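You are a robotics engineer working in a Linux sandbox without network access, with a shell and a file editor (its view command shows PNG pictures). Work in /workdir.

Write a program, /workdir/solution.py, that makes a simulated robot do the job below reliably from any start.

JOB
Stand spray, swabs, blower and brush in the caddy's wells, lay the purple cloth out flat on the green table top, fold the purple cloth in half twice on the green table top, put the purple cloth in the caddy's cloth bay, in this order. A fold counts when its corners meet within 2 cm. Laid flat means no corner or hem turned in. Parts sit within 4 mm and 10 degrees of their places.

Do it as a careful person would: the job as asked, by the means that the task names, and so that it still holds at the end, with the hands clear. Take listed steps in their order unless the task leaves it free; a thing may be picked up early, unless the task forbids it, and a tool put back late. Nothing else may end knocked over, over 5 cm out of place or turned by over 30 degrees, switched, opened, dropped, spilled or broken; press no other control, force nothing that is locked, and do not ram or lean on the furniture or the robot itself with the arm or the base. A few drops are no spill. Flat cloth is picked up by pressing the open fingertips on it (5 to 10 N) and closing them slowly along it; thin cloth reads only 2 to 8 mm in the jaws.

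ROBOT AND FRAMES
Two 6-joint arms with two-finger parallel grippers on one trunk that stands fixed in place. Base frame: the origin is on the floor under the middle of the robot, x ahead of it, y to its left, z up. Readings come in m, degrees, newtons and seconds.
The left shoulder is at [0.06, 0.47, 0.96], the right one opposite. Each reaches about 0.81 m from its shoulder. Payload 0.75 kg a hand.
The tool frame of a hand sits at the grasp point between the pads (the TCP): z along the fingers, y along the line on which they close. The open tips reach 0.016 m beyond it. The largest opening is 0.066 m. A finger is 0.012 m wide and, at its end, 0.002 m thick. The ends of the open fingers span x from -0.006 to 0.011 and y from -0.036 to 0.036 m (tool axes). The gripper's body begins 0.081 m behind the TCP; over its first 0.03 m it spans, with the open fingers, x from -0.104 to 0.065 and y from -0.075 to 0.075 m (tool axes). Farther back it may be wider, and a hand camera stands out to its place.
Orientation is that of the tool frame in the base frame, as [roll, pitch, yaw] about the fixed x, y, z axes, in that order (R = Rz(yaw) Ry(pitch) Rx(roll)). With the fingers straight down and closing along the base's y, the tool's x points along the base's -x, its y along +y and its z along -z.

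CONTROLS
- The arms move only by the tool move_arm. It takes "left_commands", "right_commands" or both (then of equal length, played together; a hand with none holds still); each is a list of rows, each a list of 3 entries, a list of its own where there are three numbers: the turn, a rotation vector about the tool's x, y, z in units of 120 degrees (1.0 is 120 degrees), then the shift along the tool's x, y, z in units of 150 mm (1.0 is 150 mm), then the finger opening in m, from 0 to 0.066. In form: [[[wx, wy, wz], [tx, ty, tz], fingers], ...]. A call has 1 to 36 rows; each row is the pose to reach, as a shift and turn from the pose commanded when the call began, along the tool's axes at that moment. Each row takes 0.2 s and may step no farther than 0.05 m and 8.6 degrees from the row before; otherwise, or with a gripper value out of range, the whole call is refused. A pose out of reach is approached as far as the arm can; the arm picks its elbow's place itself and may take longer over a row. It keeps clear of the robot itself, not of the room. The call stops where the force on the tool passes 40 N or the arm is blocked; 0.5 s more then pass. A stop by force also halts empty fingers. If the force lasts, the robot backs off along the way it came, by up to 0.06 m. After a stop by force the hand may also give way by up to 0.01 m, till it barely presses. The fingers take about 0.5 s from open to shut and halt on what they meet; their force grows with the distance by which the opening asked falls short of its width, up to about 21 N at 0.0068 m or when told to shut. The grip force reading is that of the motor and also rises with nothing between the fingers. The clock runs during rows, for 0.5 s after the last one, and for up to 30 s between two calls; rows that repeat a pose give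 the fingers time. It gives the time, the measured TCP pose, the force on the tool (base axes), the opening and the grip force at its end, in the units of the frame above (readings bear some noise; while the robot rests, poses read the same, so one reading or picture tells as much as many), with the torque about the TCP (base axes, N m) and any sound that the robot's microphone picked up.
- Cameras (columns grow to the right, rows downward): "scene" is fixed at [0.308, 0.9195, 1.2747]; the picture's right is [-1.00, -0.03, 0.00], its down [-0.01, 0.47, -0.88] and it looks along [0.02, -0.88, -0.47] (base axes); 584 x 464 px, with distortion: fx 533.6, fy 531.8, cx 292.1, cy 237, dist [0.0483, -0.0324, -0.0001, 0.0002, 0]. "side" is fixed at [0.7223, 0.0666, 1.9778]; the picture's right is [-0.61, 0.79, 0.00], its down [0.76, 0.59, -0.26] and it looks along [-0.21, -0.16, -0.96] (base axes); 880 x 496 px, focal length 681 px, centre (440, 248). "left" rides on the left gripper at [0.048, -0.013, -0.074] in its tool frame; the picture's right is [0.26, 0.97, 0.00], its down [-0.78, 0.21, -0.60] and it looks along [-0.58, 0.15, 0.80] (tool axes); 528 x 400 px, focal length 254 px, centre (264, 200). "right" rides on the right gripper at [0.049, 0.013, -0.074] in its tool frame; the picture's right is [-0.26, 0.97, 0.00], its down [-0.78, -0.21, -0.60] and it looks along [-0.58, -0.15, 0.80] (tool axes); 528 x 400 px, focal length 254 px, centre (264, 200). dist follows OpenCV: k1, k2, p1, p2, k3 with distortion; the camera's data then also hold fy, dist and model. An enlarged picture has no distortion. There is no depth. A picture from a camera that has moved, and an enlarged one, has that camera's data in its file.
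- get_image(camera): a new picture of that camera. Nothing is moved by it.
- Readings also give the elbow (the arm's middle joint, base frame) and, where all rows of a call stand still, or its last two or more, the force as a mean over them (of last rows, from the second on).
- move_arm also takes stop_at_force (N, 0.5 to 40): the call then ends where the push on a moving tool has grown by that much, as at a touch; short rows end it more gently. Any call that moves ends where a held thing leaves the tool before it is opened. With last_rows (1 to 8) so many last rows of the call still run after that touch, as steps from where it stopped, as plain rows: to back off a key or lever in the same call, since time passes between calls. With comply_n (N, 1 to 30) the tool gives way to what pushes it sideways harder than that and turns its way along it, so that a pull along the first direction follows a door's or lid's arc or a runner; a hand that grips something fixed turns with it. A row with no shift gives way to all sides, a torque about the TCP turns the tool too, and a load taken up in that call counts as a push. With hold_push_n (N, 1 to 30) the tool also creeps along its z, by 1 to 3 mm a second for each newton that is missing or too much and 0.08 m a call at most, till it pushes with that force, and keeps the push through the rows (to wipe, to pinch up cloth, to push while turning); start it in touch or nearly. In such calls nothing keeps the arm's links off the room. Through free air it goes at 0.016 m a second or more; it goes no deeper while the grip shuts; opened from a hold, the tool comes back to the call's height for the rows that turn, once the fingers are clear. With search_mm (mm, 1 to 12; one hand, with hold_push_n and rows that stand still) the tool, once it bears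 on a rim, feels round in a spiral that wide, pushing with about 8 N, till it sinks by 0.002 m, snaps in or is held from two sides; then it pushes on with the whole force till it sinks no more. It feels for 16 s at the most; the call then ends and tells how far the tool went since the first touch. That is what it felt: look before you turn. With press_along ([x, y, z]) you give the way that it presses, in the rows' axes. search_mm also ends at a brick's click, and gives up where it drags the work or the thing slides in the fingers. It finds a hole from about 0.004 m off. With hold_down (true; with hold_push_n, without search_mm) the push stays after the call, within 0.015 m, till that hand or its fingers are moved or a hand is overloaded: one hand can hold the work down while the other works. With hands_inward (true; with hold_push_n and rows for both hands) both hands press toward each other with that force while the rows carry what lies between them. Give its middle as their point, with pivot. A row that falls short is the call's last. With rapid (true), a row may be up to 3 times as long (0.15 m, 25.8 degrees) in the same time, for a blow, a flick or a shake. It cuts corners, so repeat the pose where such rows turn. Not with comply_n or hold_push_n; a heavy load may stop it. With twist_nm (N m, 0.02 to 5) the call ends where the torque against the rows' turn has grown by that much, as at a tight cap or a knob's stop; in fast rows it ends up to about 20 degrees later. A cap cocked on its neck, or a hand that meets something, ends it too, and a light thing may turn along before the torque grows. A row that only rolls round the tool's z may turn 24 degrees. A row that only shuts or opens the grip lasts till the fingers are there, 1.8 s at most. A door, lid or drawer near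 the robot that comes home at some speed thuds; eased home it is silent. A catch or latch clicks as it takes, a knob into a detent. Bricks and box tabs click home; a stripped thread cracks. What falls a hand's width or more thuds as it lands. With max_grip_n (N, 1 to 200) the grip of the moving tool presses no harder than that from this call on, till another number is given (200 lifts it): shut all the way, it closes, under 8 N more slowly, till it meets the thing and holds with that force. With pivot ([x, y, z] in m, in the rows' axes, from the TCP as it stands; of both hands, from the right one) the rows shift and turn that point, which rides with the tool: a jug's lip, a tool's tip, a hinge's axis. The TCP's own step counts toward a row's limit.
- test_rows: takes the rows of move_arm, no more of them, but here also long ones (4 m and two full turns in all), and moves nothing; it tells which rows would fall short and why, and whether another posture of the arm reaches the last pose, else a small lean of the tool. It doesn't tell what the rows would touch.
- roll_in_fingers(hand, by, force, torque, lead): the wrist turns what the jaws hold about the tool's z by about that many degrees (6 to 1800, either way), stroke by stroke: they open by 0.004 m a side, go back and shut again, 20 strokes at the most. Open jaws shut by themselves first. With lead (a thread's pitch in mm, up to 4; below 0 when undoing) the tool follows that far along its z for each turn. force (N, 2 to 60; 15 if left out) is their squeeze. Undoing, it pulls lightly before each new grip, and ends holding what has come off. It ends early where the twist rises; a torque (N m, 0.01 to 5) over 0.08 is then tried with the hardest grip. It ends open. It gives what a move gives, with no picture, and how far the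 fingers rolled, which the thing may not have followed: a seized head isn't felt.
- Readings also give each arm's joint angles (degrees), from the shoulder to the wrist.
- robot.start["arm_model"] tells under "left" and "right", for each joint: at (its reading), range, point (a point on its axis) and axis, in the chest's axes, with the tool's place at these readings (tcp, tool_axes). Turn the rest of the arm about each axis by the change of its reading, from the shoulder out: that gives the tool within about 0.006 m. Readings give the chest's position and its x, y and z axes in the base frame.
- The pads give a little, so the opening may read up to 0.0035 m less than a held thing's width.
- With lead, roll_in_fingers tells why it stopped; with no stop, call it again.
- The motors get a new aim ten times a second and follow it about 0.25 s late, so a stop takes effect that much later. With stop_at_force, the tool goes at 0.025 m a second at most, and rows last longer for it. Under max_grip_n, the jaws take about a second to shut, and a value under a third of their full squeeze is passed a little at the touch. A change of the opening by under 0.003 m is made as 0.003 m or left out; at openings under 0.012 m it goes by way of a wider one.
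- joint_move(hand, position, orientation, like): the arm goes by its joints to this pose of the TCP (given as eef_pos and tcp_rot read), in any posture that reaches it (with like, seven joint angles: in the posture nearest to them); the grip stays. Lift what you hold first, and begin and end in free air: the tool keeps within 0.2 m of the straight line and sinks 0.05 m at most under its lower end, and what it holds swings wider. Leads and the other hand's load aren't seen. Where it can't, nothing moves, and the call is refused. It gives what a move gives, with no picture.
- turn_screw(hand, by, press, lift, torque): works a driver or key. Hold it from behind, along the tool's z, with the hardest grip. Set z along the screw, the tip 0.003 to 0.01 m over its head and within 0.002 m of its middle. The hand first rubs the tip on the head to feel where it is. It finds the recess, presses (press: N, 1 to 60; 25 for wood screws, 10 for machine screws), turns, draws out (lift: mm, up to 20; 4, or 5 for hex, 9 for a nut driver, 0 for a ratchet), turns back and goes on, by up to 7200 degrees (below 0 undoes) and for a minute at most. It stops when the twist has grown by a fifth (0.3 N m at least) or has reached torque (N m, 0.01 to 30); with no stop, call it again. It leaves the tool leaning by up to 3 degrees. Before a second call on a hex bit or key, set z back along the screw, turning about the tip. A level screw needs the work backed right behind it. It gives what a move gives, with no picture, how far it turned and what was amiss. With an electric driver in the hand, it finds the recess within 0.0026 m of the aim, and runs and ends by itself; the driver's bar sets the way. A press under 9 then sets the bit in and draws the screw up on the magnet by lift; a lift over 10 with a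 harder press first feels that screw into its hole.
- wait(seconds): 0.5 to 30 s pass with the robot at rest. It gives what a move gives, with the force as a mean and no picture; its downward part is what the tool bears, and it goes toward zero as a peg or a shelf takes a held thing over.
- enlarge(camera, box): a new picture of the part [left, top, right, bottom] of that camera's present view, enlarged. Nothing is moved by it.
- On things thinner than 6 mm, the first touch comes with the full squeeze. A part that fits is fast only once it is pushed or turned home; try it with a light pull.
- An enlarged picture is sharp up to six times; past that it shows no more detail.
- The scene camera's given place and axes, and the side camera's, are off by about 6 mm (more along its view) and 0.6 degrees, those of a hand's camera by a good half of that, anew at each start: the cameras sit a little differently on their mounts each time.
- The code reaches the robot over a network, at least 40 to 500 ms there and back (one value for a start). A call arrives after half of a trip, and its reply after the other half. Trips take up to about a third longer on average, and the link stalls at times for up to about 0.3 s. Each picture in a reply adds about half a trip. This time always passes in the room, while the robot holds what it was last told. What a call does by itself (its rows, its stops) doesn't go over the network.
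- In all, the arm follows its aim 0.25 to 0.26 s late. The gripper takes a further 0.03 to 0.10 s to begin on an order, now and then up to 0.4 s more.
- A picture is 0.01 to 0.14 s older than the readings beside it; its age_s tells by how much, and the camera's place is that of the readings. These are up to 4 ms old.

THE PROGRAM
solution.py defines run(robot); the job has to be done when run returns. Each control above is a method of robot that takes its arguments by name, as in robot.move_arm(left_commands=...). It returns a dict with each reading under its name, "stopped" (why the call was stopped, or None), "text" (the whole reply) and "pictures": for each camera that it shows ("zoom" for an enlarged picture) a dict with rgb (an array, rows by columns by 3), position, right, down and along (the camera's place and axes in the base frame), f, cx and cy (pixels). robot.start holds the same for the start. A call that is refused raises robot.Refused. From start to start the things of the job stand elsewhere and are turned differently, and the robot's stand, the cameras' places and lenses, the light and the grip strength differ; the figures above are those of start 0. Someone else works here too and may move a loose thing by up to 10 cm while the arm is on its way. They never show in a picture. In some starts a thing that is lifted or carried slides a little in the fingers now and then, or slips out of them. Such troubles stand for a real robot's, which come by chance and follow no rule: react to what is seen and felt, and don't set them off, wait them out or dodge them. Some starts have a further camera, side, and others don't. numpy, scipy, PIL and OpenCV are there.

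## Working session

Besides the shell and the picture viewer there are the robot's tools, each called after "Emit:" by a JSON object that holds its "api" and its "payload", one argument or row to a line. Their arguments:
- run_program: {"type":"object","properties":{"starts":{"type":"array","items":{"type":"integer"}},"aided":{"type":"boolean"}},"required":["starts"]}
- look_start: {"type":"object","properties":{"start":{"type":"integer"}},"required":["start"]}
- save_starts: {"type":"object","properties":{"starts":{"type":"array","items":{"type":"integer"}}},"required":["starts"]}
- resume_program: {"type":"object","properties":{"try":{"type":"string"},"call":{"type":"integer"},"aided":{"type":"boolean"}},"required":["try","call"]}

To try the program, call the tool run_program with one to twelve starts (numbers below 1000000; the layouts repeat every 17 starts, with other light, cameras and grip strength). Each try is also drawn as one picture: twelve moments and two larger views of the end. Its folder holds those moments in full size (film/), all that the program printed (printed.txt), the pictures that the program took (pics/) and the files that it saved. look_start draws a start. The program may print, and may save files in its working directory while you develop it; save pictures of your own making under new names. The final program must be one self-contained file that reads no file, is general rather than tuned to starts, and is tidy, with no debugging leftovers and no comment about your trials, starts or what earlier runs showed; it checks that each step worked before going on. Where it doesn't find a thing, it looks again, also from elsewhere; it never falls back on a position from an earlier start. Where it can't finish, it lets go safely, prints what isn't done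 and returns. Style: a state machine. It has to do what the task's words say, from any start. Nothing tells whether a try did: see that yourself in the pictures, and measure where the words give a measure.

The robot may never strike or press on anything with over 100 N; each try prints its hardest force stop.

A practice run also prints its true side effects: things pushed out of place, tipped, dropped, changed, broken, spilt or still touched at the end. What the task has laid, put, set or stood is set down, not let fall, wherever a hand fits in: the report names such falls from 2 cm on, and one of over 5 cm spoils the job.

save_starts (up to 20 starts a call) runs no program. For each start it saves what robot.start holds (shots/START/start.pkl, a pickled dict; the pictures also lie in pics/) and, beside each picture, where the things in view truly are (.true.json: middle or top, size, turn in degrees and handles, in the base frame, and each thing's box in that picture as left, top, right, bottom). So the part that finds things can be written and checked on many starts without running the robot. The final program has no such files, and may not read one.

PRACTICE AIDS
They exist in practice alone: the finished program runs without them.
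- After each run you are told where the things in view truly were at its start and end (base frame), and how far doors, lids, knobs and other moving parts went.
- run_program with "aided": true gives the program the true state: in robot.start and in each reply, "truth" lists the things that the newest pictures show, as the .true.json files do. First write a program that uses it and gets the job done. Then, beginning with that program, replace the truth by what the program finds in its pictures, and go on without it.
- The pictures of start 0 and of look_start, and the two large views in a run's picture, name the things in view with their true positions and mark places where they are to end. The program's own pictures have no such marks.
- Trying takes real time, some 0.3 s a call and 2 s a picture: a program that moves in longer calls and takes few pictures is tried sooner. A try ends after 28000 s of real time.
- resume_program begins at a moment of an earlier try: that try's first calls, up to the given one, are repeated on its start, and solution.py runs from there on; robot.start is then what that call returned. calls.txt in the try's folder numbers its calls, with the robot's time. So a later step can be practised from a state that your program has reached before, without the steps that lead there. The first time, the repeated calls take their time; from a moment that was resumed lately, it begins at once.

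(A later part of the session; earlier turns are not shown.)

```bash
cd /workdir && cat src/e_clothsight.py src/f_cloth.py
```

```text
# ------------------------------------------------------------------ seeing the cloth

CLOTH_Z = TABLE_Z + 0.002
CLOTH_SIDE = 0.303


def purpleness(view):
    """Near 1 on the cloth, 0 off it, passing through one half at its edge."""
    r, g, b, _ = shares(view.rgb * (view.balance / view.balance.mean()), 0.6)
    near = ndimage.binary_dilation(ndimage.binary_opening((b - g > 0.05) & (r - g > 0.015)), iterations=4)
    return np.clip(0.5 + ((r + b) / 2 - g - 0.01) / 0.08, 0, 1) * near


class Corner:
    """A point of the cloth's outline that sticks out."""

    def __init__(self, tip, inward, angle, quality):
        self.tip, self.inward, self.angle, self.quality = tip, inward, angle, quality

    @property
    def hems(self):
        return [direction(heading(self.inward) + side) for side in (-45, 45)]


class Footprint:
    """Where the cloth lies: the part of a level plane that no view shows bare."""

    def __init__(self, views, middle, half, cell=0.001, z=CLOTH_Z):
        self.views, self.cell, self.origin, self.z = views, cell, np.asarray(middle)[:2] - half, z
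        steps = np.arange(int(2 * half / cell)) * cell
        grid = np.stack(np.broadcast_arrays(self.origin[0] + steps[None], self.origin[1] + steps[:, None], z), -1)
        self.layers = np.array([view.sample(purpleness(view), grid) for view in views])
        self.seen = np.array([view.sample(~view.hidden, grid) > 0.99 for view in views])
        self.pictures = [view.sample(view.rgb, grid) for view in views]
        self.known = self.seen.any(0)
        level = np.where(self.seen, self.layers, 1).min(0) * self.known
        labels, count = ndimage.label(ndimage.binary_closing(level > 0.5, iterations=2))
        sizes = np.bincount(labels.ravel())[1:]
        self.mask = ndimage.binary_fill_holes(labels == 1 + sizes.argmax()) if count else labels > 0
        self.area = self.mask.sum() * cell ** 2
        self.found = self.area > 3e-4
        if self.found:
            contour = max(cv2.findContours(np.uint8(self.mask), cv2.RETR_EXTERNAL, cv2.CHAIN_APPROX_NONE)[0], key=len)
            self.outline = self.evenly(self.origin + contour[:, 0] * cell)
            self.middle = self.origin + np.array(ndimage.center_of_mass(self.mask))[::-1] * cell

    def registered_views(self):
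        """The views, each shifted by the few millimetres that make it agree with the others on a flat outline."""
        widths, seen = self.margins
        shared = seen.all(0)
        if shared.mean() < 0.5:
            return self.views
        views = []
        for view, own in zip(self.views, widths[:, shared] - widths[:, shared].mean(0)):
            shift = least_squares(lambda d: self.normals[shared] @ d - own, [0, 0], loss="cauchy", f_scale=0.001).x
            views.append(view.placed(view.pose.shifted(at(-np.clip(shift, -0.005, 0.005), 0))))
        return views

    @staticmethod
    def evenly(points):
        """The closed line again, counter-clockwise, with a point every millimetre."""
        points = ndimage.gaussian_filter1d(points, 1.0, axis=0, mode="wrap")
        if cv2.contourArea(np.float32(points), True) < 0:
            points = points[::-1]
        points = np.r_[points, points[:1]]
        length = np.r_[0, np.cumsum(np.linalg.norm(np.diff(points, axis=0), axis=1))]
        marks = np.arange(0, length[-1], 0.001)
        return np.c_[np.interp(marks, length, points[:, 0]), np.interp(marks, length, points[:, 1])]

    def read(self, image, points):
        cells = (np.asarray(points, float) - self.origin) / self.cell
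        return ndimage.map_coordinates(np.asarray(image, np.float32), [cells[..., 1], cells[..., 0]], order=1)

    @property
    def whole(self):
        """Whether the outline runs everywhere against something that was seen."""
        return self.read(ndimage.binary_erosion(self.known, iterations=3), self.outline).mean() > 0.995

    def normals(self):
        along = np.roll(self.outline, -5, 0) - np.roll(self.outline, 5, 0)
        return np.c_[along[:, 1], -along[:, 0]] / np.maximum(np.linalg.norm(along, axis=1, keepdims=True), 1e-9)

    def margins(self):
        """For each view and each point of the outline: how far out the cloth shows, and whether that was seen."""
        strips = self.outline[:, None] + np.arange(-0.003, 0.015, 0.001)[:, None] * self.normals[:, None]
        return (np.array([self.read(layer, strips).sum(1) * 0.001 for layer in self.layers]),
                np.array([self.read(seen, strips).min(1) > 0.5 for seen in self.seen]))

    def blur(self):
        """For each point of the outline, how far the views disagree on it. They agree only at the table's level."""
        widths, seen = self.margins
        spread = np.where(seen, widths, 0).max(0) - np.where(seen, widths, 1).min(0)
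        return ndimage.median_filter(np.maximum(spread, 0), 9, mode="wrap")

    def inside(self, point, depth):
        """The place nearest to a point that lies so deep within the outline, or as deep as any."""
        depths = ndimage.distance_transform_edt(self.mask) * self.cell
        places = self.origin + np.argwhere(depths >= min(depth, 0.8 * depths.max()))[:, ::-1] * self.cell
        return places[np.linalg.norm(places - point, axis=1).argmin()]

    def index(self, point):
        return int(np.linalg.norm(self.outline - point, axis=1).argmin())

    def stretch_between(self, a, b):
        """The indices of the outline from a to b, counter-clockwise."""
        first, count = self.index(a), len(self.outline)
        return (first + np.arange((self.index(b) - first) % count + 1)) % count

    def extreme(self, way):
        """The point that sticks out farthest in a direction, as a corner."""
        tip = self.outline[(self.outline @ way).argmax()]
        match = min(self.corners, key=lambda corner: norm(corner.tip - tip), default=None)
        if match and norm(match.tip - tip) < 0.02:
            return match
        i = self.index(tip)
        return Corner(tip, unit(self.outline.take([i - 30, i + 30], 0, mode="wrap").mean(0) - tip), 140, 0.0)

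    def corners(self, leg=22):
        """The points that stick out, the likeliest true corner first."""
        line, count = self.outline, len(self.outline)
        before, after = line - np.roll(line, 12, 0), np.roll(line, -12, 0) - line
        bend = np.arctan2(before[:, 0] * after[:, 1] - before[:, 1] * after[:, 0], (before * after).sum(1))
        peaks = np.nonzero((bend > 0.7) & (bend == ndimage.maximum_filter1d(bend, 21, mode="wrap")))[0]
        corners = []
        for i in peaks:
            sides, crooked = [], 0.0
            for sign in (-1, 1):
                points = line[(i + sign * np.arange(4, leg + 1)) % count]
                way = np.linalg.svd(points - points.mean(0))[2][0]
                way *= np.sign(way @ (points[-1] - points[0]))
                crooked = max(crooked, np.std((points - points.mean(0)) @ [way[1], -way[0]]))
                sides.append((points.mean(0), way))
            (p, a), (q, b) = sides
            angle = np.degrees(np.arccos(np.clip(a @ b, -1, 1)))
            if not 30 < angle < 140:
                continue
            tip, inward = p + a * np.linalg.solve(np.c_[a, -b], q - p)[0], unit(a + b)
            blunt = np.linalg.norm(line - tip, axis=1).min()
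            corner = Corner(tip, inward, angle, 0.0)
            corner.blunt, corner.crooked = blunt, crooked
            corner.raised, corner.uneven = self.raised(tip, a, b), self.uneven(tip, a, b)
            corner.quality = float(np.exp(-0.5 * (((angle - 90) / 12) ** 2 + (max(blunt - 0.002, 0) / 0.002) ** 2
                                                  + (crooked / 0.0012) ** 2 + (corner.raised / 0.004) ** 2
                                                  + (corner.uneven / 0.08) ** 2)))
            corners.append(corner)
        return sorted(corners, key=lambda c: -c.quality)

    def raised(self, tip, a, b):
        """How much the views disagree about a corner's two edges: they agree only at the table's level."""
        worst = 0.0
        for along, other in ((a, b), (b, a)):
            out = -unit(other - along * (other @ along))
            strip = tip + np.arange(0.002, 0.02, 0.002)[:, None, None] * along + np.arange(-0.003, 0.015, 0.001)[:, None] * out
            widths = [self.read(layer, strip).sum(1).mean() * 0.001
                      for layer, seen in zip(self.layers, self.seen) if self.read(seen, strip).min() > 0.5]
            if widths:
                worst = max(worst, np.ptp(widths))
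        return worst

    def uneven(self, tip, a, b):
        """How much the shade varies within a corner; a single flat layer is evenly lit."""
        u, v = np.meshgrid(*[np.arange(0.004, 0.024, 0.001)] * 2)
        patch = tip + u[..., None] * a + v[..., None] * b
        shades = [self.read(cv2.GaussianBlur(picture[..., 1], (0, 0), 1.0), patch)
                  for picture, seen in zip(self.pictures, self.seen) if self.read(seen, patch).min() > 0.5]
        return float(np.median([s.std() / (s.mean() + 5) for s in shades])) if shades else 0.1
# ------------------------------------------------------------------ handling the cloth

class ClothHands:
    """What the hands can do with cloth: look at it, pinch, drag, smooth and carry it."""

    GAP = 0.04      # the opening with which cloth is pinched
    LEANS = (0, 10, -10, 20, -20, 30, -30, 37, 43)
    WAYS = np.array([unit(at(direction(a), z)) for a in range(0, 360, 15) for z in (-0.7, 0.0, 0.7)])

    def __init__(self, site):
        self.site, self.rig, self.arms = site, site.rig, site.arms
        self.middle = None      # where the cloth was last

    # ---- looking

    def overhead(self, hand, target, aside, height):
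        """A pose from which the hand's camera looks down on the target between the open fingers."""
        arm = self.arms[hand]
        line = arm.mount.R @ unit([0, 0.2, 1])
        for h in np.arange(height, 0.2, -0.04):
            eye = at(target + aside * h, TABLE_Z + h)
            for yaw in (150, 120, 90, -90, -120, -150, 0):
                R = hand_axes(arm.bearing(eye) + yaw)
                R = swing(R @ line, at(target, TABLE_Z) - eye) @ R
                pose = Pose(eye - R @ arm.mount.p, R)
                if self.site.allows(hand, pose):
                    return pose
        return None

    def locate(self):
        """A rough footprint from one picture: from over the cloth's last place, else from anywhere."""
        table = self.site.table
        centre = (table.low + table.high) / 2
        places = [centre + (0, dy) for dy in (-0.14, -0.32, 0.05)]
        for place in places if self.middle is None else [self.middle] + places:
            for _ in range(3):
                pose = self.overhead("right", place, np.array([-0.35, 0.0]), 0.5)
                if pose is None:
                    break
                self.site.travel("right", pose, opening=OPEN)
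                rough = Footprint([self.site.look("right")], place, 0.42, cell=0.003)
                if not rough.found:
                    break
                if norm(rough.middle - place) < 0.07:
                    return rough
                place = rough.middle
        raise Trouble("the cloth is not to be seen")

    def scan(self, flat=False):
        """The cloth's footprint, from three sides."""
        self.site.use("right")
        rough = self.locate()
        rim = rough.outline[::20] + 0.025 * rough.normals[::20]
        rim = np.c_[rim, np.full(len(rim), CLOTH_Z)]
        reach = np.linalg.norm(rim[:, :2] - rough.middle, axis=1).max()
        views = [self.site.look("right", rim)]
        for side in (300, 60):
            pose = self.overhead("right", rough.middle, 0.27 * direction(side) - (0.06, 0), np.clip(2.2 * reach, 0.36, 0.5))
            if pose:
                self.site.travel("right", pose)
                views.append(self.site.look("right", rim))
        cloth = Footprint(views, rough.middle, reach + 0.02)
        if not cloth.found:
            raise Trouble("the cloth is not to be seen")
        if flat or cloth.area > 0.6 * CLOTH_SIDE ** 2:
            cloth = Footprint(cloth.registered_views(), rough.middle, reach + 0.02)
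        DEV.scanned(self.site, cloth, views)  # DEV
        self.middle = cloth.middle
        return cloth

    # ---- poses

    def clear(self, pose, opening):
        """Whether the hand keeps off the caddy and the things, and its body off the table."""
        skin = hand_skin(opening)
        points, body = pose.point(skin), skin[:, 2] < -0.05
        solids = [self.site.caddy, *self.site.things.values()]
        return (points[body, 2].min() > TABLE_Z + 0.012 and all(solid.gap(points[body]) > 0.008 for solid in solids)
                and all(solid.gap(points) > 0.003 for solid in solids))

    def apart(self, *poses):
        """Whether the two hands, in these poses, keep off each other and off each other's forearm."""
        skins = [pose.point(hand_skin(self.GAP)) for pose in poses]
        if ((skins[1] @ self.WAYS.T).min(0) - (skins[0] @ self.WAYS.T).max(0)).max() < 0.012:
            return False
        for arm, pose, skin in zip(self.arms.values(), poses, skins[::-1]):
            q = arm.solve(pose)
            joints = arm.chain(arm.q if q is None else q)[1]
            if np.linalg.norm(np.linspace(joints[2], joints[4], 12)[:, None] - skin, axis=2).min() < 0.06:
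                return False
        return True

    def can_press(self, hand, places, axes, gap=GAP):
        """Whether both fingertips can be pressed on the table at all of these places."""
        poses = [tip_pose(at(place, TABLE_Z + 0.005), axes) for place in places]
        return all(self.site.table.inset(pose.tip + np.outer((-gap, gap), axes[:, 1]) / 2).min() > 0.008
                   and self.clear(pose, gap)
                   and self.site.allows(hand, pose.shifted(-0.017 * UP), pose.shifted(0.04 * UP), opening=gap)
                   for pose in poses)

    def levels(self, hand, places, yaw, gap=GAP):
        """The axes of this yaw with which the hand can press on the places, the steepest first."""
        return (R for R in (hand_axes(yaw, lean) for lean in self.LEANS) if self.can_press(hand, places, R, gap))

    def level(self, hand, places, *yaws, gap=GAP):
        """The first of the `levels` for any of these yaws, or None."""
        return next((R for yaw in yaws for R in self.levels(hand, places, yaw, gap)), None)

    def level_like(self, hand, places, axes, gap=GAP):
        """The axes nearest to the given ones with which the hand can press on the places, or None."""
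        yaw = lean_and_yaw(axes)[1]
        options = [hand_axes(yaw + by, lean) for by in (-24, -12, 0, 12, 24) for lean in self.LEANS]
        options.sort(key=lambda R: norm(R[:, 2] - axes[:, 2]) ** 2 + 3 * norm(R[:, 1] - axes[:, 1]) ** 2)
        return next((R for R in options if self.can_press(hand, places, R, gap)), None)

    def aloft(self, hand, tip, axes):
        """The pose with the shut fingers at a point, leaning from these axes and raised no more than is needed."""
        arm = self.arms[hand]
        way = at(direction(arm.bearing(tip) - 90), 0)
        leans = sorted(range(-32, 81, 4), key=abs)
        poses = [tip_pose(tip, turn(np.radians(lean) * way) @ axes) for lean in leans]
        poses = [pose for pose in poses if pose.R[2, 2] < -0.15]
        pose = next((pose for pose in poses if self.site.allows(hand, pose, opening=0.0)), arm.drawn_in(poses[-1]))
        raised = (pose.shifted(by * UP) for by in np.arange(0, 0.06, 0.005))
        return next((higher for higher in raised if self.clear(higher, 0.0)), pose)

    def both_aloft(self, tips, axes):
        way = at(direction(heading(tips[1] - tips[0]) - 90), 0)
        for tilt in np.radians(np.arange(0, 41, 5)):
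            poses = [self.aloft(hand, tip, turn(side * tilt * way) @ R)
                     for hand, tip, R, side in zip(HANDS, tips, axes, (1, -1))]
            if self.apart(*poses):
                break
        return poses

    def pinches(self, hand, corner, yaw, leeway=90):
        """Ways to pinch a corner with about this yaw or its opposite, the best first: (cost, pose on the table)."""
        options = []
        for d in range(-180, 180, 15):
            x, y = direction(yaw + d), direction(yaw + d + 90)
            place = corner.tip + sum(hem * (0.005 + (self.GAP / 2 + 0.002) * abs(y @ hem) + 0.006 * abs(x @ hem))
                                     for hem in corner.hems)
            wrist = wrap(yaw + d - self.arms[hand].bearing(place))
            if abs(wrap(d, 180)) <= leeway:
                options.append(((wrap(d, 180) / 25) ** 2 + (wrist / 120) ** 2, yaw + d, place))
        for cost, way, place in sorted(options, key=lambda option: option[0]):
            for R in self.levels(hand, [place], way):
                yield cost + (1 - R[2, 2] ** 2) * 2, tip_pose(at(place, TABLE_Z), R)

    # ---- one hand

    def pressing(self, hand, rows, push):
        """Plays rows of (level shift, opening) while the fingertips press on the table."""
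        arm = self.arms[hand]
        stopped = self.rig.send({hand: [(arm.aim.shifted(at(shift, 0)), opening) for shift, opening in rows]},
                                hold_push_n=push, press_along=(-UP @ arm.aim.R).tolist())
        if stopped:
            raise Trouble(f"the {hand} hand was stopped on the cloth ({stopped})")

    def touch(self, hand, pose, opening, push):
        arm, low = self.arms[hand], pose.shifted(0.009 * UP)
        self.site.travel(hand, low.shifted(0.04 * UP), opening=opening, height=TABLE_Z + 0.1)
        arm.aim = arm.read
        self.site.move(hand, low, step=0.02)
        self.rig.settle(hand, low, tries=1)
        self.pressing(hand, [((0, 0), opening)] * 6, push)

    def rise(self, hand, by):
        arm = self.arms[hand]
        self.rig.go(hand, arm.drawn_in(self.rig.aimed(hand).shifted(by * UP)), step=0.025)
        arm.aim = arm.read

    def holds(self, hand):
        return self.arms[hand].opening == 0 and self.arms[hand].width > 0.0012

    def pinch(self, hand, pose, inward, gap=GAP):
        """Pinches up the cloth at a pose on the table; if that fails, a little farther in."""
        for deeper in (0.0, 0.004, 0.012):
            self.touch(hand, pose.shifted(at(deeper * inward, 0)), gap, 8)
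            self.pressing(hand, [((0, 0), opening) for opening in np.linspace(gap, 0, 4)[1:]], 8)
            self.rise(hand, 0.04)
            DEV.show("   pinch", hand, pose.tip[:2].round(3), "yaw %.0f lean %.0f" % (lean_and_yaw(pose.R)[1], np.degrees(norm(lean_and_yaw(pose.R)[0]))), self.arms[hand].width)  # DEV
            if self.holds(hand):
                return
        raise Trouble(f"the {hand} hand got no hold of the cloth")

    def unpinch(self, hand, still=(0, 0)):
        """Lets go while pressing, which spreads the pleat again. The jaw toward `still` stays in place."""
        jaw = self.arms[hand].pose.R[:2, 1]
        away = -jaw * np.clip(2 * jaw @ still, -1, 1)
        self.pressing(hand, [((0, 0), 0.0)] * 6, 6)
        self.pressing(hand, [(away * w / 2, w) for w in (0.014, 0.024, 0.034, 0.044, 0.044)], 6)
        self.rise(hand, 0.07)

    def release(self, *hands):
        """Opens the fingers just a little, so that they push no cloth aside, and raises them."""
        self.rig.set_fingers(dict.fromkeys(hands, 0.02), rows=2)
        self.rig.follow({hand: [self.arms[hand].drawn_in(self.rig.aimed(hand).shifted(0.08 * UP))] for hand in hands},
                        step=0.025)

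    def pressable(self, places, yaws, gap):
        """A hand that can press on these places, and its axes; the right one if it can."""
        for hand in HANDS[::-1]:
            ordered = sorted(yaws, key=lambda yaw: abs(wrap(yaw - self.arms[hand].bearing(places[0]))))
            R = self.level(hand, places, *ordered, gap=gap)
            if R is not None:
                return hand, R
        raise Trouble("no hand gets to that part of the cloth")

    def slide(self, hand, by):
        """Slides the cloth on which the hand presses, and lifts the hand."""
        count = int(norm(by) / 0.012) + 1
        self.pressing(hand, [(by * (i + 1) / count, self.arms[hand].opening) for i in range(count)], 3)
        self.rise(hand, 0.06)

    def drag(self, start, by):
        """Presses on a spot of the cloth and slides it over the table."""
        hand, R = self.pressable([start, start + by], range(0, 360, 30), self.GAP)
        self.site.use(hand)
        self.touch(hand, tip_pose(at(start, TABLE_Z), R), self.GAP, 3)
        self.slide(hand, by)

    def smooth(self, place, outward):
        """One fingertip pins the cloth at a place while the other sweeps outward just over it."""
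        hand, R = self.pressable([place + OPEN / 2 * outward], heading(outward) + np.array([90, -90]), OPEN)
        self.site.use(hand)
        self.touch(hand, tip_pose(at(place, TABLE_Z), turn(np.radians(3) * np.cross(at(outward, 0), UP)) @ R), 0.0, 4)
        self.pressing(hand, [(outward * w / 2, w) for w in np.r_[np.linspace(0, OPEN, 9)[1:], OPEN]], 4)
        self.rise(hand, 0.06)

    # ---- both hands

    def together(self, pairs, step=0.03, **options):
        """Takes both hands, with the cloth, through pairs of poses."""
        stopped = self.rig.follow({hand: [pair[i] for pair in pairs] for i, hand in enumerate(HANDS)}, step, **options)
        if stopped or not all(map(self.holds, HANDS)):
            raise Trouble(f"the cloth was not carried to the end ({stopped or 'it slipped out'})")

    def span(self):
        return norm(self.arms["left"].pose.tip - self.arms["right"].pose.tip)

    def stretch(self):
        """Draws the right hand away from the left until the cloth between them is taut. Returns their distance."""
        arm = self.arms["right"]
        for _ in range(7):
            was, away = self.span(), unit(arm.pose.tip - self.arms["left"].pose.tip)
            self.rig.send({"right": [(arm.aim, 0.0)] * 14}, hold_push_n=2, press_along=(away @ arm.aim.R).tolist())
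            if self.span() < was + 0.02:
                break
        DEV.show("   stretch %.3f %.3f" % (was, self.span()))  # DEV
        for arm in self.arms.values():
            arm.aim = arm.read
        return self.span()
```

```bash
cd /workdir && cat src/g_spread.py src/h_fold.py src/z_job.py src/dev.py build.py
```

```text
# ------------------------------------------------------------------ laying the cloth out flat

class Spreader:
    """Opens the cloth: hangs it from two corners and draws it onto the table over the near edge."""

    def __init__(self, hands):
        self.hands, self.site, self.arms = hands, hands.site, hands.arms

    @property
    def edge(self):
        return self.site.table.low[0] + 0.007

    @property
    def brink(self):
        """The x at which the cloth hangs before it is drawn onto the table."""
        return max(self.edge - 0.035, Site.STAND_X + 0.035)

    @property
    def lane(self):
        """The y along which the left hand draws the cloth, past the caddy."""
        return self.site.caddy.pose.point(np.r_[Caddy.HALF, 0] * [[1, -1, 0], [-1, -1, 0]])[:, 1].min() - 0.046

    def choose_pairs(self, cloth):
        """Pairs of points of the outline, for the left and the right hand; the likeliest ends of one hem first."""
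        points = [corner for corner in cloth.corners if corner.quality > 0.1]
        for way in range(0, 360, 20):
            corner = cloth.extreme(direction(way))
            if all(norm(corner.tip - other.tip) > 0.02 for other in points):
                points.append(corner)
        hull = cloth.outline[::10]
        longest = np.linalg.norm(hull[:, None] - hull, axis=2).max()
        shoulder, options = self.arms["left"].shoulder[:2], []
        for left, right in itertools.permutations(points, 2):
            length, line = norm(left.tip - right.tip), heading(right.tip - left.tip)
            if not 0.085 < length < CLOTH_SIDE + 0.04 or abs(wrap(line + 65)) > 105:
                continue
            between = min(cloth.stretch_between(left.tip, right.tip), cloth.stretch_between(right.tip, left.tip), key=len)
            hem = np.sum(cloth.blur[between] < 0.003) * 0.001 if len(between) < 350 else 0.0
            score = 1.5 * (left.quality + right.quality) + (hem / CLOTH_SIDE) ** 2 + 3 * min(length, 0.15)
            score += sum(norm(corner.tip - cloth.middle) for corner in (left, right)) / longest
            score -= 2.5 * (length > 0.82 * longest and hem < 0.7 * length)
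            score -= 0.8 * ((cloth.middle - left.tip) @ direction(line + 90) > 0)
            score -= 4 * max(norm(left.tip - shoulder) - 0.66, 0)
            options.append((score, left, right))
        return [option[1:] for option in sorted(options, key=lambda option: -option[0])]

    def plan_pinches(self, left, right):
        """For each hand a pose to take its corner in, and how it turns to bring the hem in line; or None."""
        line, choices = unit(right.tip - left.tip), []
        for hand, corner in zip(HANDS, (left, right)):
            hem = max((side * hem for hem in corner.hems for side in (-1, 1)), key=lambda hem: hem @ line)
            way = heading(hem if corner.quality > 0.3 else line)
            by = wrap(-90 - way)
            options = itertools.islice(self.hands.pinches(hand, corner, way, 45), 24)
            turns = ((cost, pose, self.turn_for(hand, pose, by)) for cost, pose in options)
            choices.append([option for option in turns if option[2] is not None])
        pairs = sorted(itertools.product(*choices), key=lambda pair: pair[0][0] + pair[1][0])
        return next(((a[1:], b[1:]) for a, b in pairs[:150] if self.hands.apart(a[1].shifted(0.04 * UP), b[1])), None)

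    def turn_for(self, hand, pose, by):
        """The turn of about `by` that the wrist can make on the way to where the cloth is laid, or None."""
        arm, yaw = self.arms[hand], lean_and_yaw(pose.R)[1]
        yaw = arm.bearing(pose.tip) + wrap(yaw - arm.bearing(pose.tip))
        end = np.clip(yaw + by, *((-84, -40) if hand == "left" else (-110, 130)))
        return end - yaw if abs(end - yaw - by) < 50 else None

    def shift_for(self, cloth, places):
        """The slide that keeps the cloth on the free table and brings two of its places within the hands' reach."""
        shifts = np.stack(np.meshgrid(*[np.arange(-0.4, 0.4, 0.005)] * 2), -1).reshape(-1, 2)
        low, high = cloth.outline.min(0) + shifts, cloth.outline.max(0) + shifts
        cost = 0.05 * np.linalg.norm(shifts, axis=1)
        cost += 10 * (np.maximum(max(self.edge, Site.STAND_X + 0.03) + 0.012 - low[:, 0], 0)
                      + np.maximum(high[:, 1] - self.lane - 0.015, 0))
        for hand, place in zip(HANDS, places):
            cost += 10 * np.maximum(np.linalg.norm(place + shifts - self.arms[hand].shoulder[:2], axis=1) - 0.56, 0) ** 2
        return shifts[cost.argmin()]

    def shift(self, cloth, by):
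        """Slides the whole cloth, by a spot ahead of its middle."""
        ahead = 0.55 * ((cloth.outline - cloth.middle) @ unit(by)).max()
        self.hands.drag(cloth.inside(cloth.middle + ahead * unit(by), 0.025), by)
        self.hands.middle = cloth.middle + by

    def hang(self, corners, plan):
        """Lifts the cloth by two corners and stretches it. Returns the hands' axes and their distance."""
        hands = self.hands
        self.site.travel("right", hands.aloft("right", at((self.edge + 0.12, self.lane - 0.33), TABLE_Z + 0.25), hand_axes(0)))
        for hand, corner, (pose, _) in zip(HANDS, corners, plan):
            hands.pinch(hand, pose, corner.inward)
        a, b = (self.arms[hand].pose.tip[:2] for hand in HANDS)
        goal, by, way = np.array([self.edge + 0.1, self.lane]), wrap(-90 - heading(b - a)), []
        for share, height in ((0.05, 0.1), (0.3, 0.2), (0.65, 0.29), (1, 0.34)):
            tip = at(a + share * (goal - a), TABLE_Z + height)
            line = at(direction(heading(b - a) + share * by), 0) * min(norm(b - a), 0.26)
            axes = [spin(share * own) @ steeper(pose.R, 45 - 25 * share) for pose, own in plan]
            way.append(hands.both_aloft((tip, tip + line), axes))
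        hands.together(way)
        return axes, hands.stretch() - 0.004

    def lay(self, axes, span, overturned):
        """Draws the hanging cloth onto the table, away from the robot; the table's edge opens what is curled under."""
        hands, edge, brink = self.hands, self.edge, self.brink
        if brink < edge:
            way, far = [(brink, 0.34), (brink, 0.2), (brink, 0.06), (edge + 0.02, 0.04), (edge + 0.1, 0.03)], edge + 0.3
        else:
            way = [(brink + x, height) for x, height in ((0, 0.34), (0, 0.3), (0.05, 0.22), (0.13, 0.13), (0.22, 0.05))]
            far = brink + 0.29

        def places(x):
            return [np.array([x, self.lane - aside]) for aside in (0, span)]

        for x in np.arange(far, way[-1][0], -0.012):
            level = [hands.level_like(hand, [place, place + (0.02, 0)], R) for hand, place, R in zip(HANDS, places(x), axes)]
            if all(R is not None for R in level):
                end = [tip_pose(at(place, TABLE_Z + 0.012), R) for place, R in zip(places(x), level)]
                break
        else:
            x, overturned = way[-1][0] + 0.04, True
            end = hands.both_aloft([at(place, TABLE_Z + 0.016) for place in places(x)], axes)
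        DEV.snap("hang", "scene")  # DEV
        hands.together([hands.both_aloft([at(place, TABLE_Z + height) for place in places(mark)], axes)
                        for mark, height in way] + [[pose.shifted(0.012 * UP) for pose in end], end])
        DEV.snap("laid"); DEV.show("   laid", overturned, "short %.3f" % (far - x), "t", DEV.time)  # DEV

        def let_go(hand):
            return hands.release(hand) if overturned else hands.unpinch(hand, (-1, 0))

        # The left arm may be too short to draw all of the cloth onto the table; then the right does the rest.
        let_go("right")
        middle, rest = np.mean(places(x - 0.02), 0), np.array([far - x, 0])
        R = hands.level("right", [middle, middle + rest], 0, 15, 30) if far - x > 0.01 else None
        if R is not None:
            hands.touch("right", tip_pose(at(middle, TABLE_Z), R), hands.GAP, 3)
        let_go("left")
        if R is not None:
            hands.slide("right", rest)
        hands.middle = np.mean(places(far - 0.13), 0)

    def open_out(self, cloth):
        """One step toward an open cloth: slides it within reach, or hangs and lays it. Returns whether it was laid."""
        over = self.edge + 0.004 - cloth.outline[:, 0].min()
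        if over > 0:
            self.shift(cloth, np.array([min(over + 0.03, 0.1), 0]))
            return False
        for left, right in self.choose_pairs(cloth)[:8]:
            plan = self.plan_pinches(left, right)
            DEV.show("   pair", DEV.which(self.site, left), DEV.which(self.site, right), plan is not None)  # DEV
            if plan:
                overturned = (cloth.middle - left.tip) @ direction(heading(right.tip - left.tip) + 90) > 0
                self.lay(*self.hang((left, right), plan), overturned)
                return True
            by = self.shift_for(cloth, (left.tip, right.tip))
            if norm(by) > 0.025:
                DEV.show("   shift", by)  # DEV
                self.shift(cloth, by)
                return False
        raise Trouble("no two corners of the cloth can be taken")
# ------------------------------------------------------------------ folding the cloth

class Folder:
    """Folds the cloth: lifts it by its middle line, so that the halves hang alike, and draws it onto the table."""

    INSET = 0.016       # from a hem to the middle of the fingers
    DESCENT = ((0.2, 0.165), (0.16, 0.125), (0.1, 0.08), (0.04, 0.035), (0.0, 0.014))   # way left, and height

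    def __init__(self, spreader):
        self.spreader, self.hands, self.site, self.arms = spreader, spreader.hands, spreader.site, spreader.arms

    def take(self, left, right, line):
        """Pinches both ends of a line across the cloth, with wrists that can turn it to the heading `line`."""
        hands, along = self.hands, unit(right - left)
        by, choices = wrap(line - heading(along)), []
        for hand, place in zip(HANDS, (left + self.INSET * along, right - self.INSET * along)):
            wrists = {yaw: wrap(yaw - self.arms[hand].bearing(place)) for yaw in heading(along) + np.array([0, 180])}
            choices.append([(1 - R[2, 2] ** 2 + (wrist / 300) ** 2, tip_pose(at(place, TABLE_Z), R))
                            for yaw, wrist in wrists.items() if abs(wrist + by) < 140
                            for R in hands.levels(hand, [place], yaw)])
        pairs = sorted(itertools.product(*choices), key=lambda pair: pair[0][0] + pair[1][0])
        poses = next(((a, b) for (_, a), (_, b) in pairs if hands.apart(a.shifted(0.02 * UP), b)), None)
        if poses is None:
            raise Trouble("the hands cannot both get to the middle of the cloth")
        self.site.travel("right", hands.aloft("right", at(right + 0.2 * along, TABLE_Z + 0.2), lean_and_yaw(poses[1].R)[1]))
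        for hand, pose, inward in zip(HANDS, poses, (along, -along)):
            hands.pinch(hand, pose, inward)

    def draw_down(self, goal, line, way):
        """Lifts what the hands hold, and draws it `way` onto the table until the left hand is at the goal."""
        hands = self.hands
        a, b = (self.arms[hand].pose.tip[:2] for hand in HANDS)
        yaws, by = np.array([lean_and_yaw(self.arms[hand].pose.R)[1] for hand in HANDS]), wrap(line - heading(b - a))
        first, last = (a + b) / 2, goal + norm(b - a) / 2 * direction(line)

        def pair(middle, share, height):
            half = norm(b - a) / 2 * direction(heading(b - a) + share * by)
            return hands.both_aloft([at(middle + side * half, TABLE_Z + height) for side in (-1, 1)], yaws + share * by)

        start = last - self.DESCENT[0][0] * way
        hands.together([pair(first, 0, 0.08), pair(first, 0, 0.175)])
        DEV.snap("up", "scene"); ws(self.site)  # DEV
        hands.together([pair(first + share * (start - first), share, 0.175) for share in (0.25, 0.5, 0.75, 1)], rest=3)
        DEV.snap("hang", "scene")  # DEV
        hands.together([pair(last - left * way, 1, height) for left, height in self.DESCENT])
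        DEV.snap("down")  # DEV
        self.site.rig.set_fingers(dict.fromkeys(HANDS, 0.02), rows=2)
        self.site.rig.follow({hand: [arm.drawn_in(self.site.rig.aimed(hand).shifted(0.08 * UP))]
                              for hand, arm in self.arms.items()}, step=0.025)
        hands.middle = last - 0.075 * way
# ------------------------------------------------------------------ the job

class Job:
    """The state machine. Each state is a method that returns the next state, or None at the end."""

    def __init__(self, robot):
        self.site = Site(Rig(robot))
        self.stocker = Stocker(self.site)
        self.name = self.near = None    # the thing that is being put away, and where it was last
        self.visits = collections.Counter()

    def count(self, what, limit):
        """Gives up when the same thing has been tried too often."""
        self.visits[what] += 1
        if self.visits[what] > limit:
            raise GiveUp(f"too many tries to {what}")

    def run(self, state):
        while state:
            DEV.show(state.__name__, self.name, "call", DEV.calls, "t", DEV.time)  # DEV
            try:
                state = state()
            except Trouble as trouble:
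                print("trouble:", trouble)
                state = self.recover

    def survey(self):
        self.site.survey()
        self.stocker.take_stock()
        return self.next_thing

    def next_thing(self):
        self.name = next((name for name in SHAPES if name not in self.stocker.seated), None)
        if self.name is None:
            return self.cloth
        self.near = None
        return self.pick if self.name in self.site.things else self.seek

    def seek(self):
        self.count(f"find the {self.name}", 8)
        self.stocker.seek(self.name, self.near)
        return self.pick

    def pick(self):
        self.count(f"pick up the {self.name}", 9)
        thing = self.site.things[self.name]
        self.near = thing.along(0.04)
        hand, grasp = self.stocker.plan_pick(thing)
        DEV.show("   grasp", hand, "yaw %.0f lean %.0f" % (lean_and_yaw(grasp.R)[1], np.degrees(norm(lean_and_yaw(grasp.R)[0]))))  # DEV
        return self.seat if self.stocker.pick(hand, self.name, grasp) else self.seek

    def seat(self):
        stocker = self.stocker
        for _ in range(2):
            goal = stocker.fit_to_seat(stocker.hand, stocker.held)
            if goal is None:
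                break
            stocker.carry(goal)
            if stocker.seat():
                stocker.let_go()
                return self.check_seat
        return self.set_aside

    def check_seat(self):
        stocker, well = self.stocker, self.site.caddy.well(self.name)
        if stocker.is_seated(self.name, self.site.look("left")) or stocker.is_seated(self.name, stocker.glance(well)):
            stocker.seated.append(self.name)
            return self.next_thing
        self.near = well
        return self.seek

    def set_aside(self):
        """Puts the held thing down where it can be taken with a better grasp."""
        stocker = self.stocker
        near = self.site.arms[stocker.hand].pose.p
        goal = (stocker.fit_to_stand(stocker.hand, stocker.held, near)
                or stocker.fit_to_lay(stocker.hand, stocker.held, near))
        if goal is None:
            raise GiveUp(f"there is no place to put the {self.name} down")
        self.near = goal.p
        stocker.set_down(goal)
        return self.seek

    def recover(self):
        """After a stop or a loss: goes on from what the hand now holds."""
        self.count("recover", 25)
        stocker = self.stocker
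        if self.site.table is None:
            return self.survey
        if stocker.hand and self.site.arms[stocker.hand].width > 0.003:
            stocker.feel_and_see()
            stocker.lift(0.06)
            return self.seat
        if stocker.hand:
            self.near = self.site.arms[stocker.hand].pose.p
            stocker.hand = stocker.held = None
        for hand, arm in self.site.arms.items():
            if arm.pose.tip[2] < Site.SAFE_Z - 0.02:
                self.site.rig.go(hand, arm.drawn_in(stocker.backed_off(self.site.rig.aimed(hand), 0.12)), step=0.025)
        return self.seek

    def cloth(self):
        self.site.park("left")
        DEV.keep("state", dev_state(self.site))  # DEV
        return None
import pickle as _pickle, base64 as _b64, zlib as _zlib
np.set_printoptions(precision=4, suppress=True, linewidth=220)
class _Dev:
    def __init__(s): s.calls=0; s.time=0; s.truth={}; s.n=0; s.log=[]; s.t=0
    def attach(s, robot):
        s.robot=robot; s.fixed=None
        for t in robot.start.get('truth',[]): s.truth[t['name']]=t
    def show(s,*a): print(*a, flush=True)
    def snap(s, tag, cam='side', centre=None, half=0.33):
        p=s.fixed.get(cam)
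        if p is None: return
        v=View(dict(p,rgb=np.zeros((1,1,3),'u1'))); H,W=p['shape']
        c=np.array(centre if centre is not None else s.centre)
        q=v.project(np.array([c+[a*half*.75,b*half*.75,z] for a in(-1,1) for b in(-1,1) for z in ((0,) if cam=='side' else (0,.3))]))
        lo=np.clip(q.min(0),0,[W,H]); hi=np.clip(q.max(0),0,[W,H])
        r=s.robot.enlarge(camera=cam,box=[int(lo[0]),int(lo[1]),int(hi[0]),int(hi[1])])
        for t in r.get('truth',[]): s.truth[t['name']]=t
        z=View(r['pictures']['zoom']); im=z.rgb
        if cam=='side':
            g=np.linspace(half,-half,440); im=z.sample(im,np.stack(np.broadcast_arrays(c[0]+g[:,None],c[1]+g[None],.745),-1))
        else: im=cv2.resize(im,(556,440))
        s.save(tag,im)
        t=s.truth.get('purple cloth')
        if t and 'truth' in r: print('  snap',s.n-1,tag,np.array(t['own_corners']).tolist(),t['lies_open'],t['top_z'],{k:v for k,v in t.items() if k not in('name','centre','corners','top_z','own_corners','lies_open','box')})
    def save(s,tag,im):
        cv2.imwrite('d%03d_%s.png'%(s.n,tag),np.clip(im,0,255).astype('u1')[...,::-1] if im.ndim==3 else np.clip(im,0,255).astype('u1')); s.n+=1
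    def view(s,tag,v,**extra):
        d=dict(png=cv2.imencode('.png',v.rgb)[1],p=v.pose.p,R=v.pose.R,f=v.f,centre=v.centre,hidden=np.packbits(v.hidden),truth=dict(s.truth),**extra)
        if hasattr(v,'hand'): d.update(hp=v.hand.p,hR=v.hand.R,q=v.q,width=v.width,arm=v.arm.name,rp=v.read.p,rR=v.read.R,balance=getattr(v,'balance',None))
        s.t+=1; s.keep('v%03d_%s'%(s.t,tag),d)
    def keep(s,name,obj):
        open(name+'.pkl','wb').write(_pickle.dumps(obj))
DEV=_Dev()
def dev_state(site):
    st=site.rig.robot.start if not hasattr(site,'start0') else site.start0
    st0={k:v for k,v in st.items() if k not in('pictures','text')}; st0['pictures']={c:dict({k:v for k,v in p.items() if k!='rgb'},shape=p['rgb'].shape[:2] if 'shape' not in p else p['shape'],rgb=np.zeros((1,1,3),'u1')) for c,p in st['pictures'].items()}
    return dict(start=st0,errors={h:a.errors for h,a in site.arms.items()},caddy=site.caddy.place,table=(site.table.low,site.table.high),fingers={h:np.packbits(m) for h,m in site.fingers.items()},balance=site.balance)
def dev_site(robot):
    """A surveyed Site: from the embedded state when resuming, else by surveying."""
    DEV.attach(robot)
    if STATE is None or robot.start.get('time_s',1)==0:
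        DEV.fixed={c:dict({k:v for k,v in p.items() if k!='rgb'},shape=p['rgb'].shape[:2]) for c,p in robot.start['pictures'].items()}
        site=Site(Rig(robot)); site.survey(); DEV.keep('state',dev_state(site))
    else:
        here=np.array(robot.get_image(camera='scene')['pictures']['scene']['position']); now=robot.start
        S=min(_pickle.loads(_zlib.decompress(_b64.b64decode(STATE))),key=lambda S:norm(S['start']['pictures']['scene']['position']-here))
        for h in HANDS: S['start']['pictures'][h]['rgb']=np.zeros((400,528,3),'u1')
        class _R: start=S['start']
        rig=Rig(_R); rig.robot=robot
        if 'left_eef_pos' not in now: now=robot.wait(seconds=.5)
        rig.note(now); site=Site(rig); site.start0=S['start']; DEV.fixed=S['start']['pictures']
        for h,a in rig.arms.items():
            a.errors=S['errors'][h]; a.aim=a.read; a.opening=OPEN if a.width>.06 else (0.0 if now[h+'_finger_force']>3 or a.width<.008 else a.width)
            site.fingers[h]=np.unpackbits(S['fingers'][h])[:400*528].reshape(400,528)>0
        site.balance=S.get('balance',site.balance); site.caddy=Caddy(*S['caddy']); site.table=Table.__new__(Table); site.table.low,site.table.high=S['table']; DEV.keep('state',S)
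    DEV.centre=np.array([(site.table.low[0]+site.table.high[0])/2-.03,site.caddy.pose.p[1]-.44,.74])
    return site
def load_view(path):
    d=_pickle.load(open(path,'rb')); v=View.__new__(View); v.rgb=cv2.imdecode(d['png'],1); v.pose=Pose(d['p'],d['R']); v.f=d['f']; v.centre=d['centre']
    H,W=v.rgb.shape[:2]; v.hidden=np.unpackbits(d['hidden'])[:H*W].reshape(H,W)>0; v.d=d
    v.balance=d.get('balance'); v.paints=None
    if 'hp' in d: v.hand=Pose(d['hp'],d['hR']); v.q=d['q']; v.width=d['width']; v.read=Pose(d['rp'],d['rR'])
    return v
def dev_foot(tag,fp,site=None,marks=(),size=440):
    im=np.clip(np.where(fp.seen[0][...,None],fp.pictures[0],np.where(fp.seen[-1][...,None],fp.pictures[-1],fp.pictures[len(fp.pictures)//2]))*1.25,0,255).astype('u1').copy()
    px=lambda p:tuple(np.round((np.asarray(p)[:2]-fp.origin)/fp.cell).astype(int))
    if fp.found:
        for p,b in list(zip(fp.outline,fp.blur))[::2]: cv2.circle(im,px(p),1,(255,255,255) if b<.003 else (255,128,0) if b<.006 else (255,0,0),-1)
    if site is not None and 'purple cloth' in DEV.truth:
        for p in DEV.mine(site,DEV.truth['purple cloth']['own_corners']): cv2.circle(im,px(p),5,(255,255,0),1)
    for a,b in marks: cv2.arrowedLine(im,px(a),px(b),(0,255,255),2,tipLength=.1)
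    im=np.ascontiguousarray(im.transpose(1,0,2)[::-1,::-1]); n=im.shape[0]
    for c in (fp.corners if fp.found else []):
        q=n-1-np.array(px(c.tip))[::-1]; cv2.putText(im,'%d'%(c.quality*100),tuple(int(t) for t in q-[6,4]),0,.5,(255,40,40),2 if c.quality>.2 else 1)
    DEV.save(tag,cv2.resize(im,(size,size),interpolation=cv2.INTER_AREA))
def _mine(site,p):
    if 'yellow cleaning caddy' in DEV.truth: c=DEV.truth['yellow cleaning caddy']['centre']
    else: c=np.round((site.caddy.place[:2]-[0,.04])/.05)*.05+[0,.04]
    return site.caddy.pose.point(np.array(p)-[c[0],c[1],.74])
DEV.mine=_mine; DEV.foot=dev_foot
TN={'spray':'blue spray bottle','swabs':'white swab pot','blower':'red dust blower','brush':'dusting brush'}
class Spy:
    def __init__(s,r): s.r=r; s.start=r.start; s.Refused=r.Refused; s.n=0
    def __getattr__(s,n):
        f=getattr(s.r,n)
        def g(**k):
            o=f(**k); s.n+=1; DEV.calls=s.n
            if isinstance(o,dict):
                for t in o.get('truth',[]) or []: DEV.truth[t['name']]=t
                DEV.time=o.get('time_s',getattr(DEV,'time',0))
                snd=[l for l in o.get('text','').splitlines() if 'sound' in l or 'heard' in l]
                if o.get('stopped') or snd: print('   !!',n,str(o.get('stopped'))[:110],snd)
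            return o
        return g
def _things(site,names):
    o=[]
    for n in names:
        t=DEV.truth.get(TN[n]); th=site.things[n]
        o.append('%s %.2f %s'%(n,th.fit,((th.along(th.shape.height/2)-DEV.mine(site,t['centre']))*1e3).round().astype(int) if t else th.foot.round(3)))
    print('   notice',' | '.join(o))
def _offset(n):
    t=DEV.truth.get(TN[n]); c=DEV.truth.get('yellow cleaning caddy')
    if not t or not c: return ''
    w=Caddy(*c['centre'][:2],np.radians(c['yaw']+90)).well(n)
    return 'true %s %s'%(((np.array(t['centre'])-[0,0,SHAPES[n].height/2]-w)*1e3).round().astype(int),t['tilt'])
DEV.things=_things; DEV.offset=_offset

def _scanned(site,fp,views,tag='scan'):
    for v in views: DEV.view(tag,v,caddy=site.caddy.place,table=(site.table.low,site.table.high))
    t=DEV.truth.get('purple cloth'); DEV.foot(tag,fp,site)
    if not fp.found: print('   scan: nothing'); return
    print('   %s d%03d area %.2f'%(tag,DEV.n-1,fp.area/CLOTH_SIDE**2),'' if fp.whole else 'PART',*([] if not t else ['open',t['lies_open'],(DEV.mine(site,t['own_corners'])*1e3-[0,0,740]).round().astype(int).tolist()]))
def _which(site,c):
    t=DEV.truth.get('purple cloth')
    if not t: return 'q%.2f'%c.quality
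    d=np.linalg.norm(DEV.mine(site,t['own_corners'])[:,:2]-c.tip,axis=1); return '#%d+%d q%.2f'%(d.argmin(),d.min()*1e3,c.quality)
DEV.scanned=_scanned; DEV.which=_which
"""build.py [--final] [--state (embeds states/*.pkl)] [exp.py]: joins src/ into solution.py"""
import sys,glob,re,base64,zlib,pickle
a=sys.argv[1:]; final='--final' in a; state=None
if '--state' in a: state=base64.b64encode(zlib.compress(pickle.dumps([pickle.load(open(f,'rb')) for f in glob.glob('/workdir/states/*.pkl')]))).decode()
exp=[x for x in a if x.endswith('.py')]
parts=[open(f).read().rstrip()+'\n' for f in sorted(glob.glob('/workdir/src/[a-z]_*.py'))]
s='\n\n'.join(parts)
if final: s=''.join(l for l in s.splitlines(True) if not l.rstrip().endswith('# DEV'))
else:
    s+='\n\nSTATE=%r\n'%state+open('/workdir/src/dev.py').read()
    for e in exp: s+='\n\n'+open(e).read()
open('/workdir/solution.py','w').write(s); compile(s,'solution.py','exec'); print('built',len(s.splitlines()),'lines')
```

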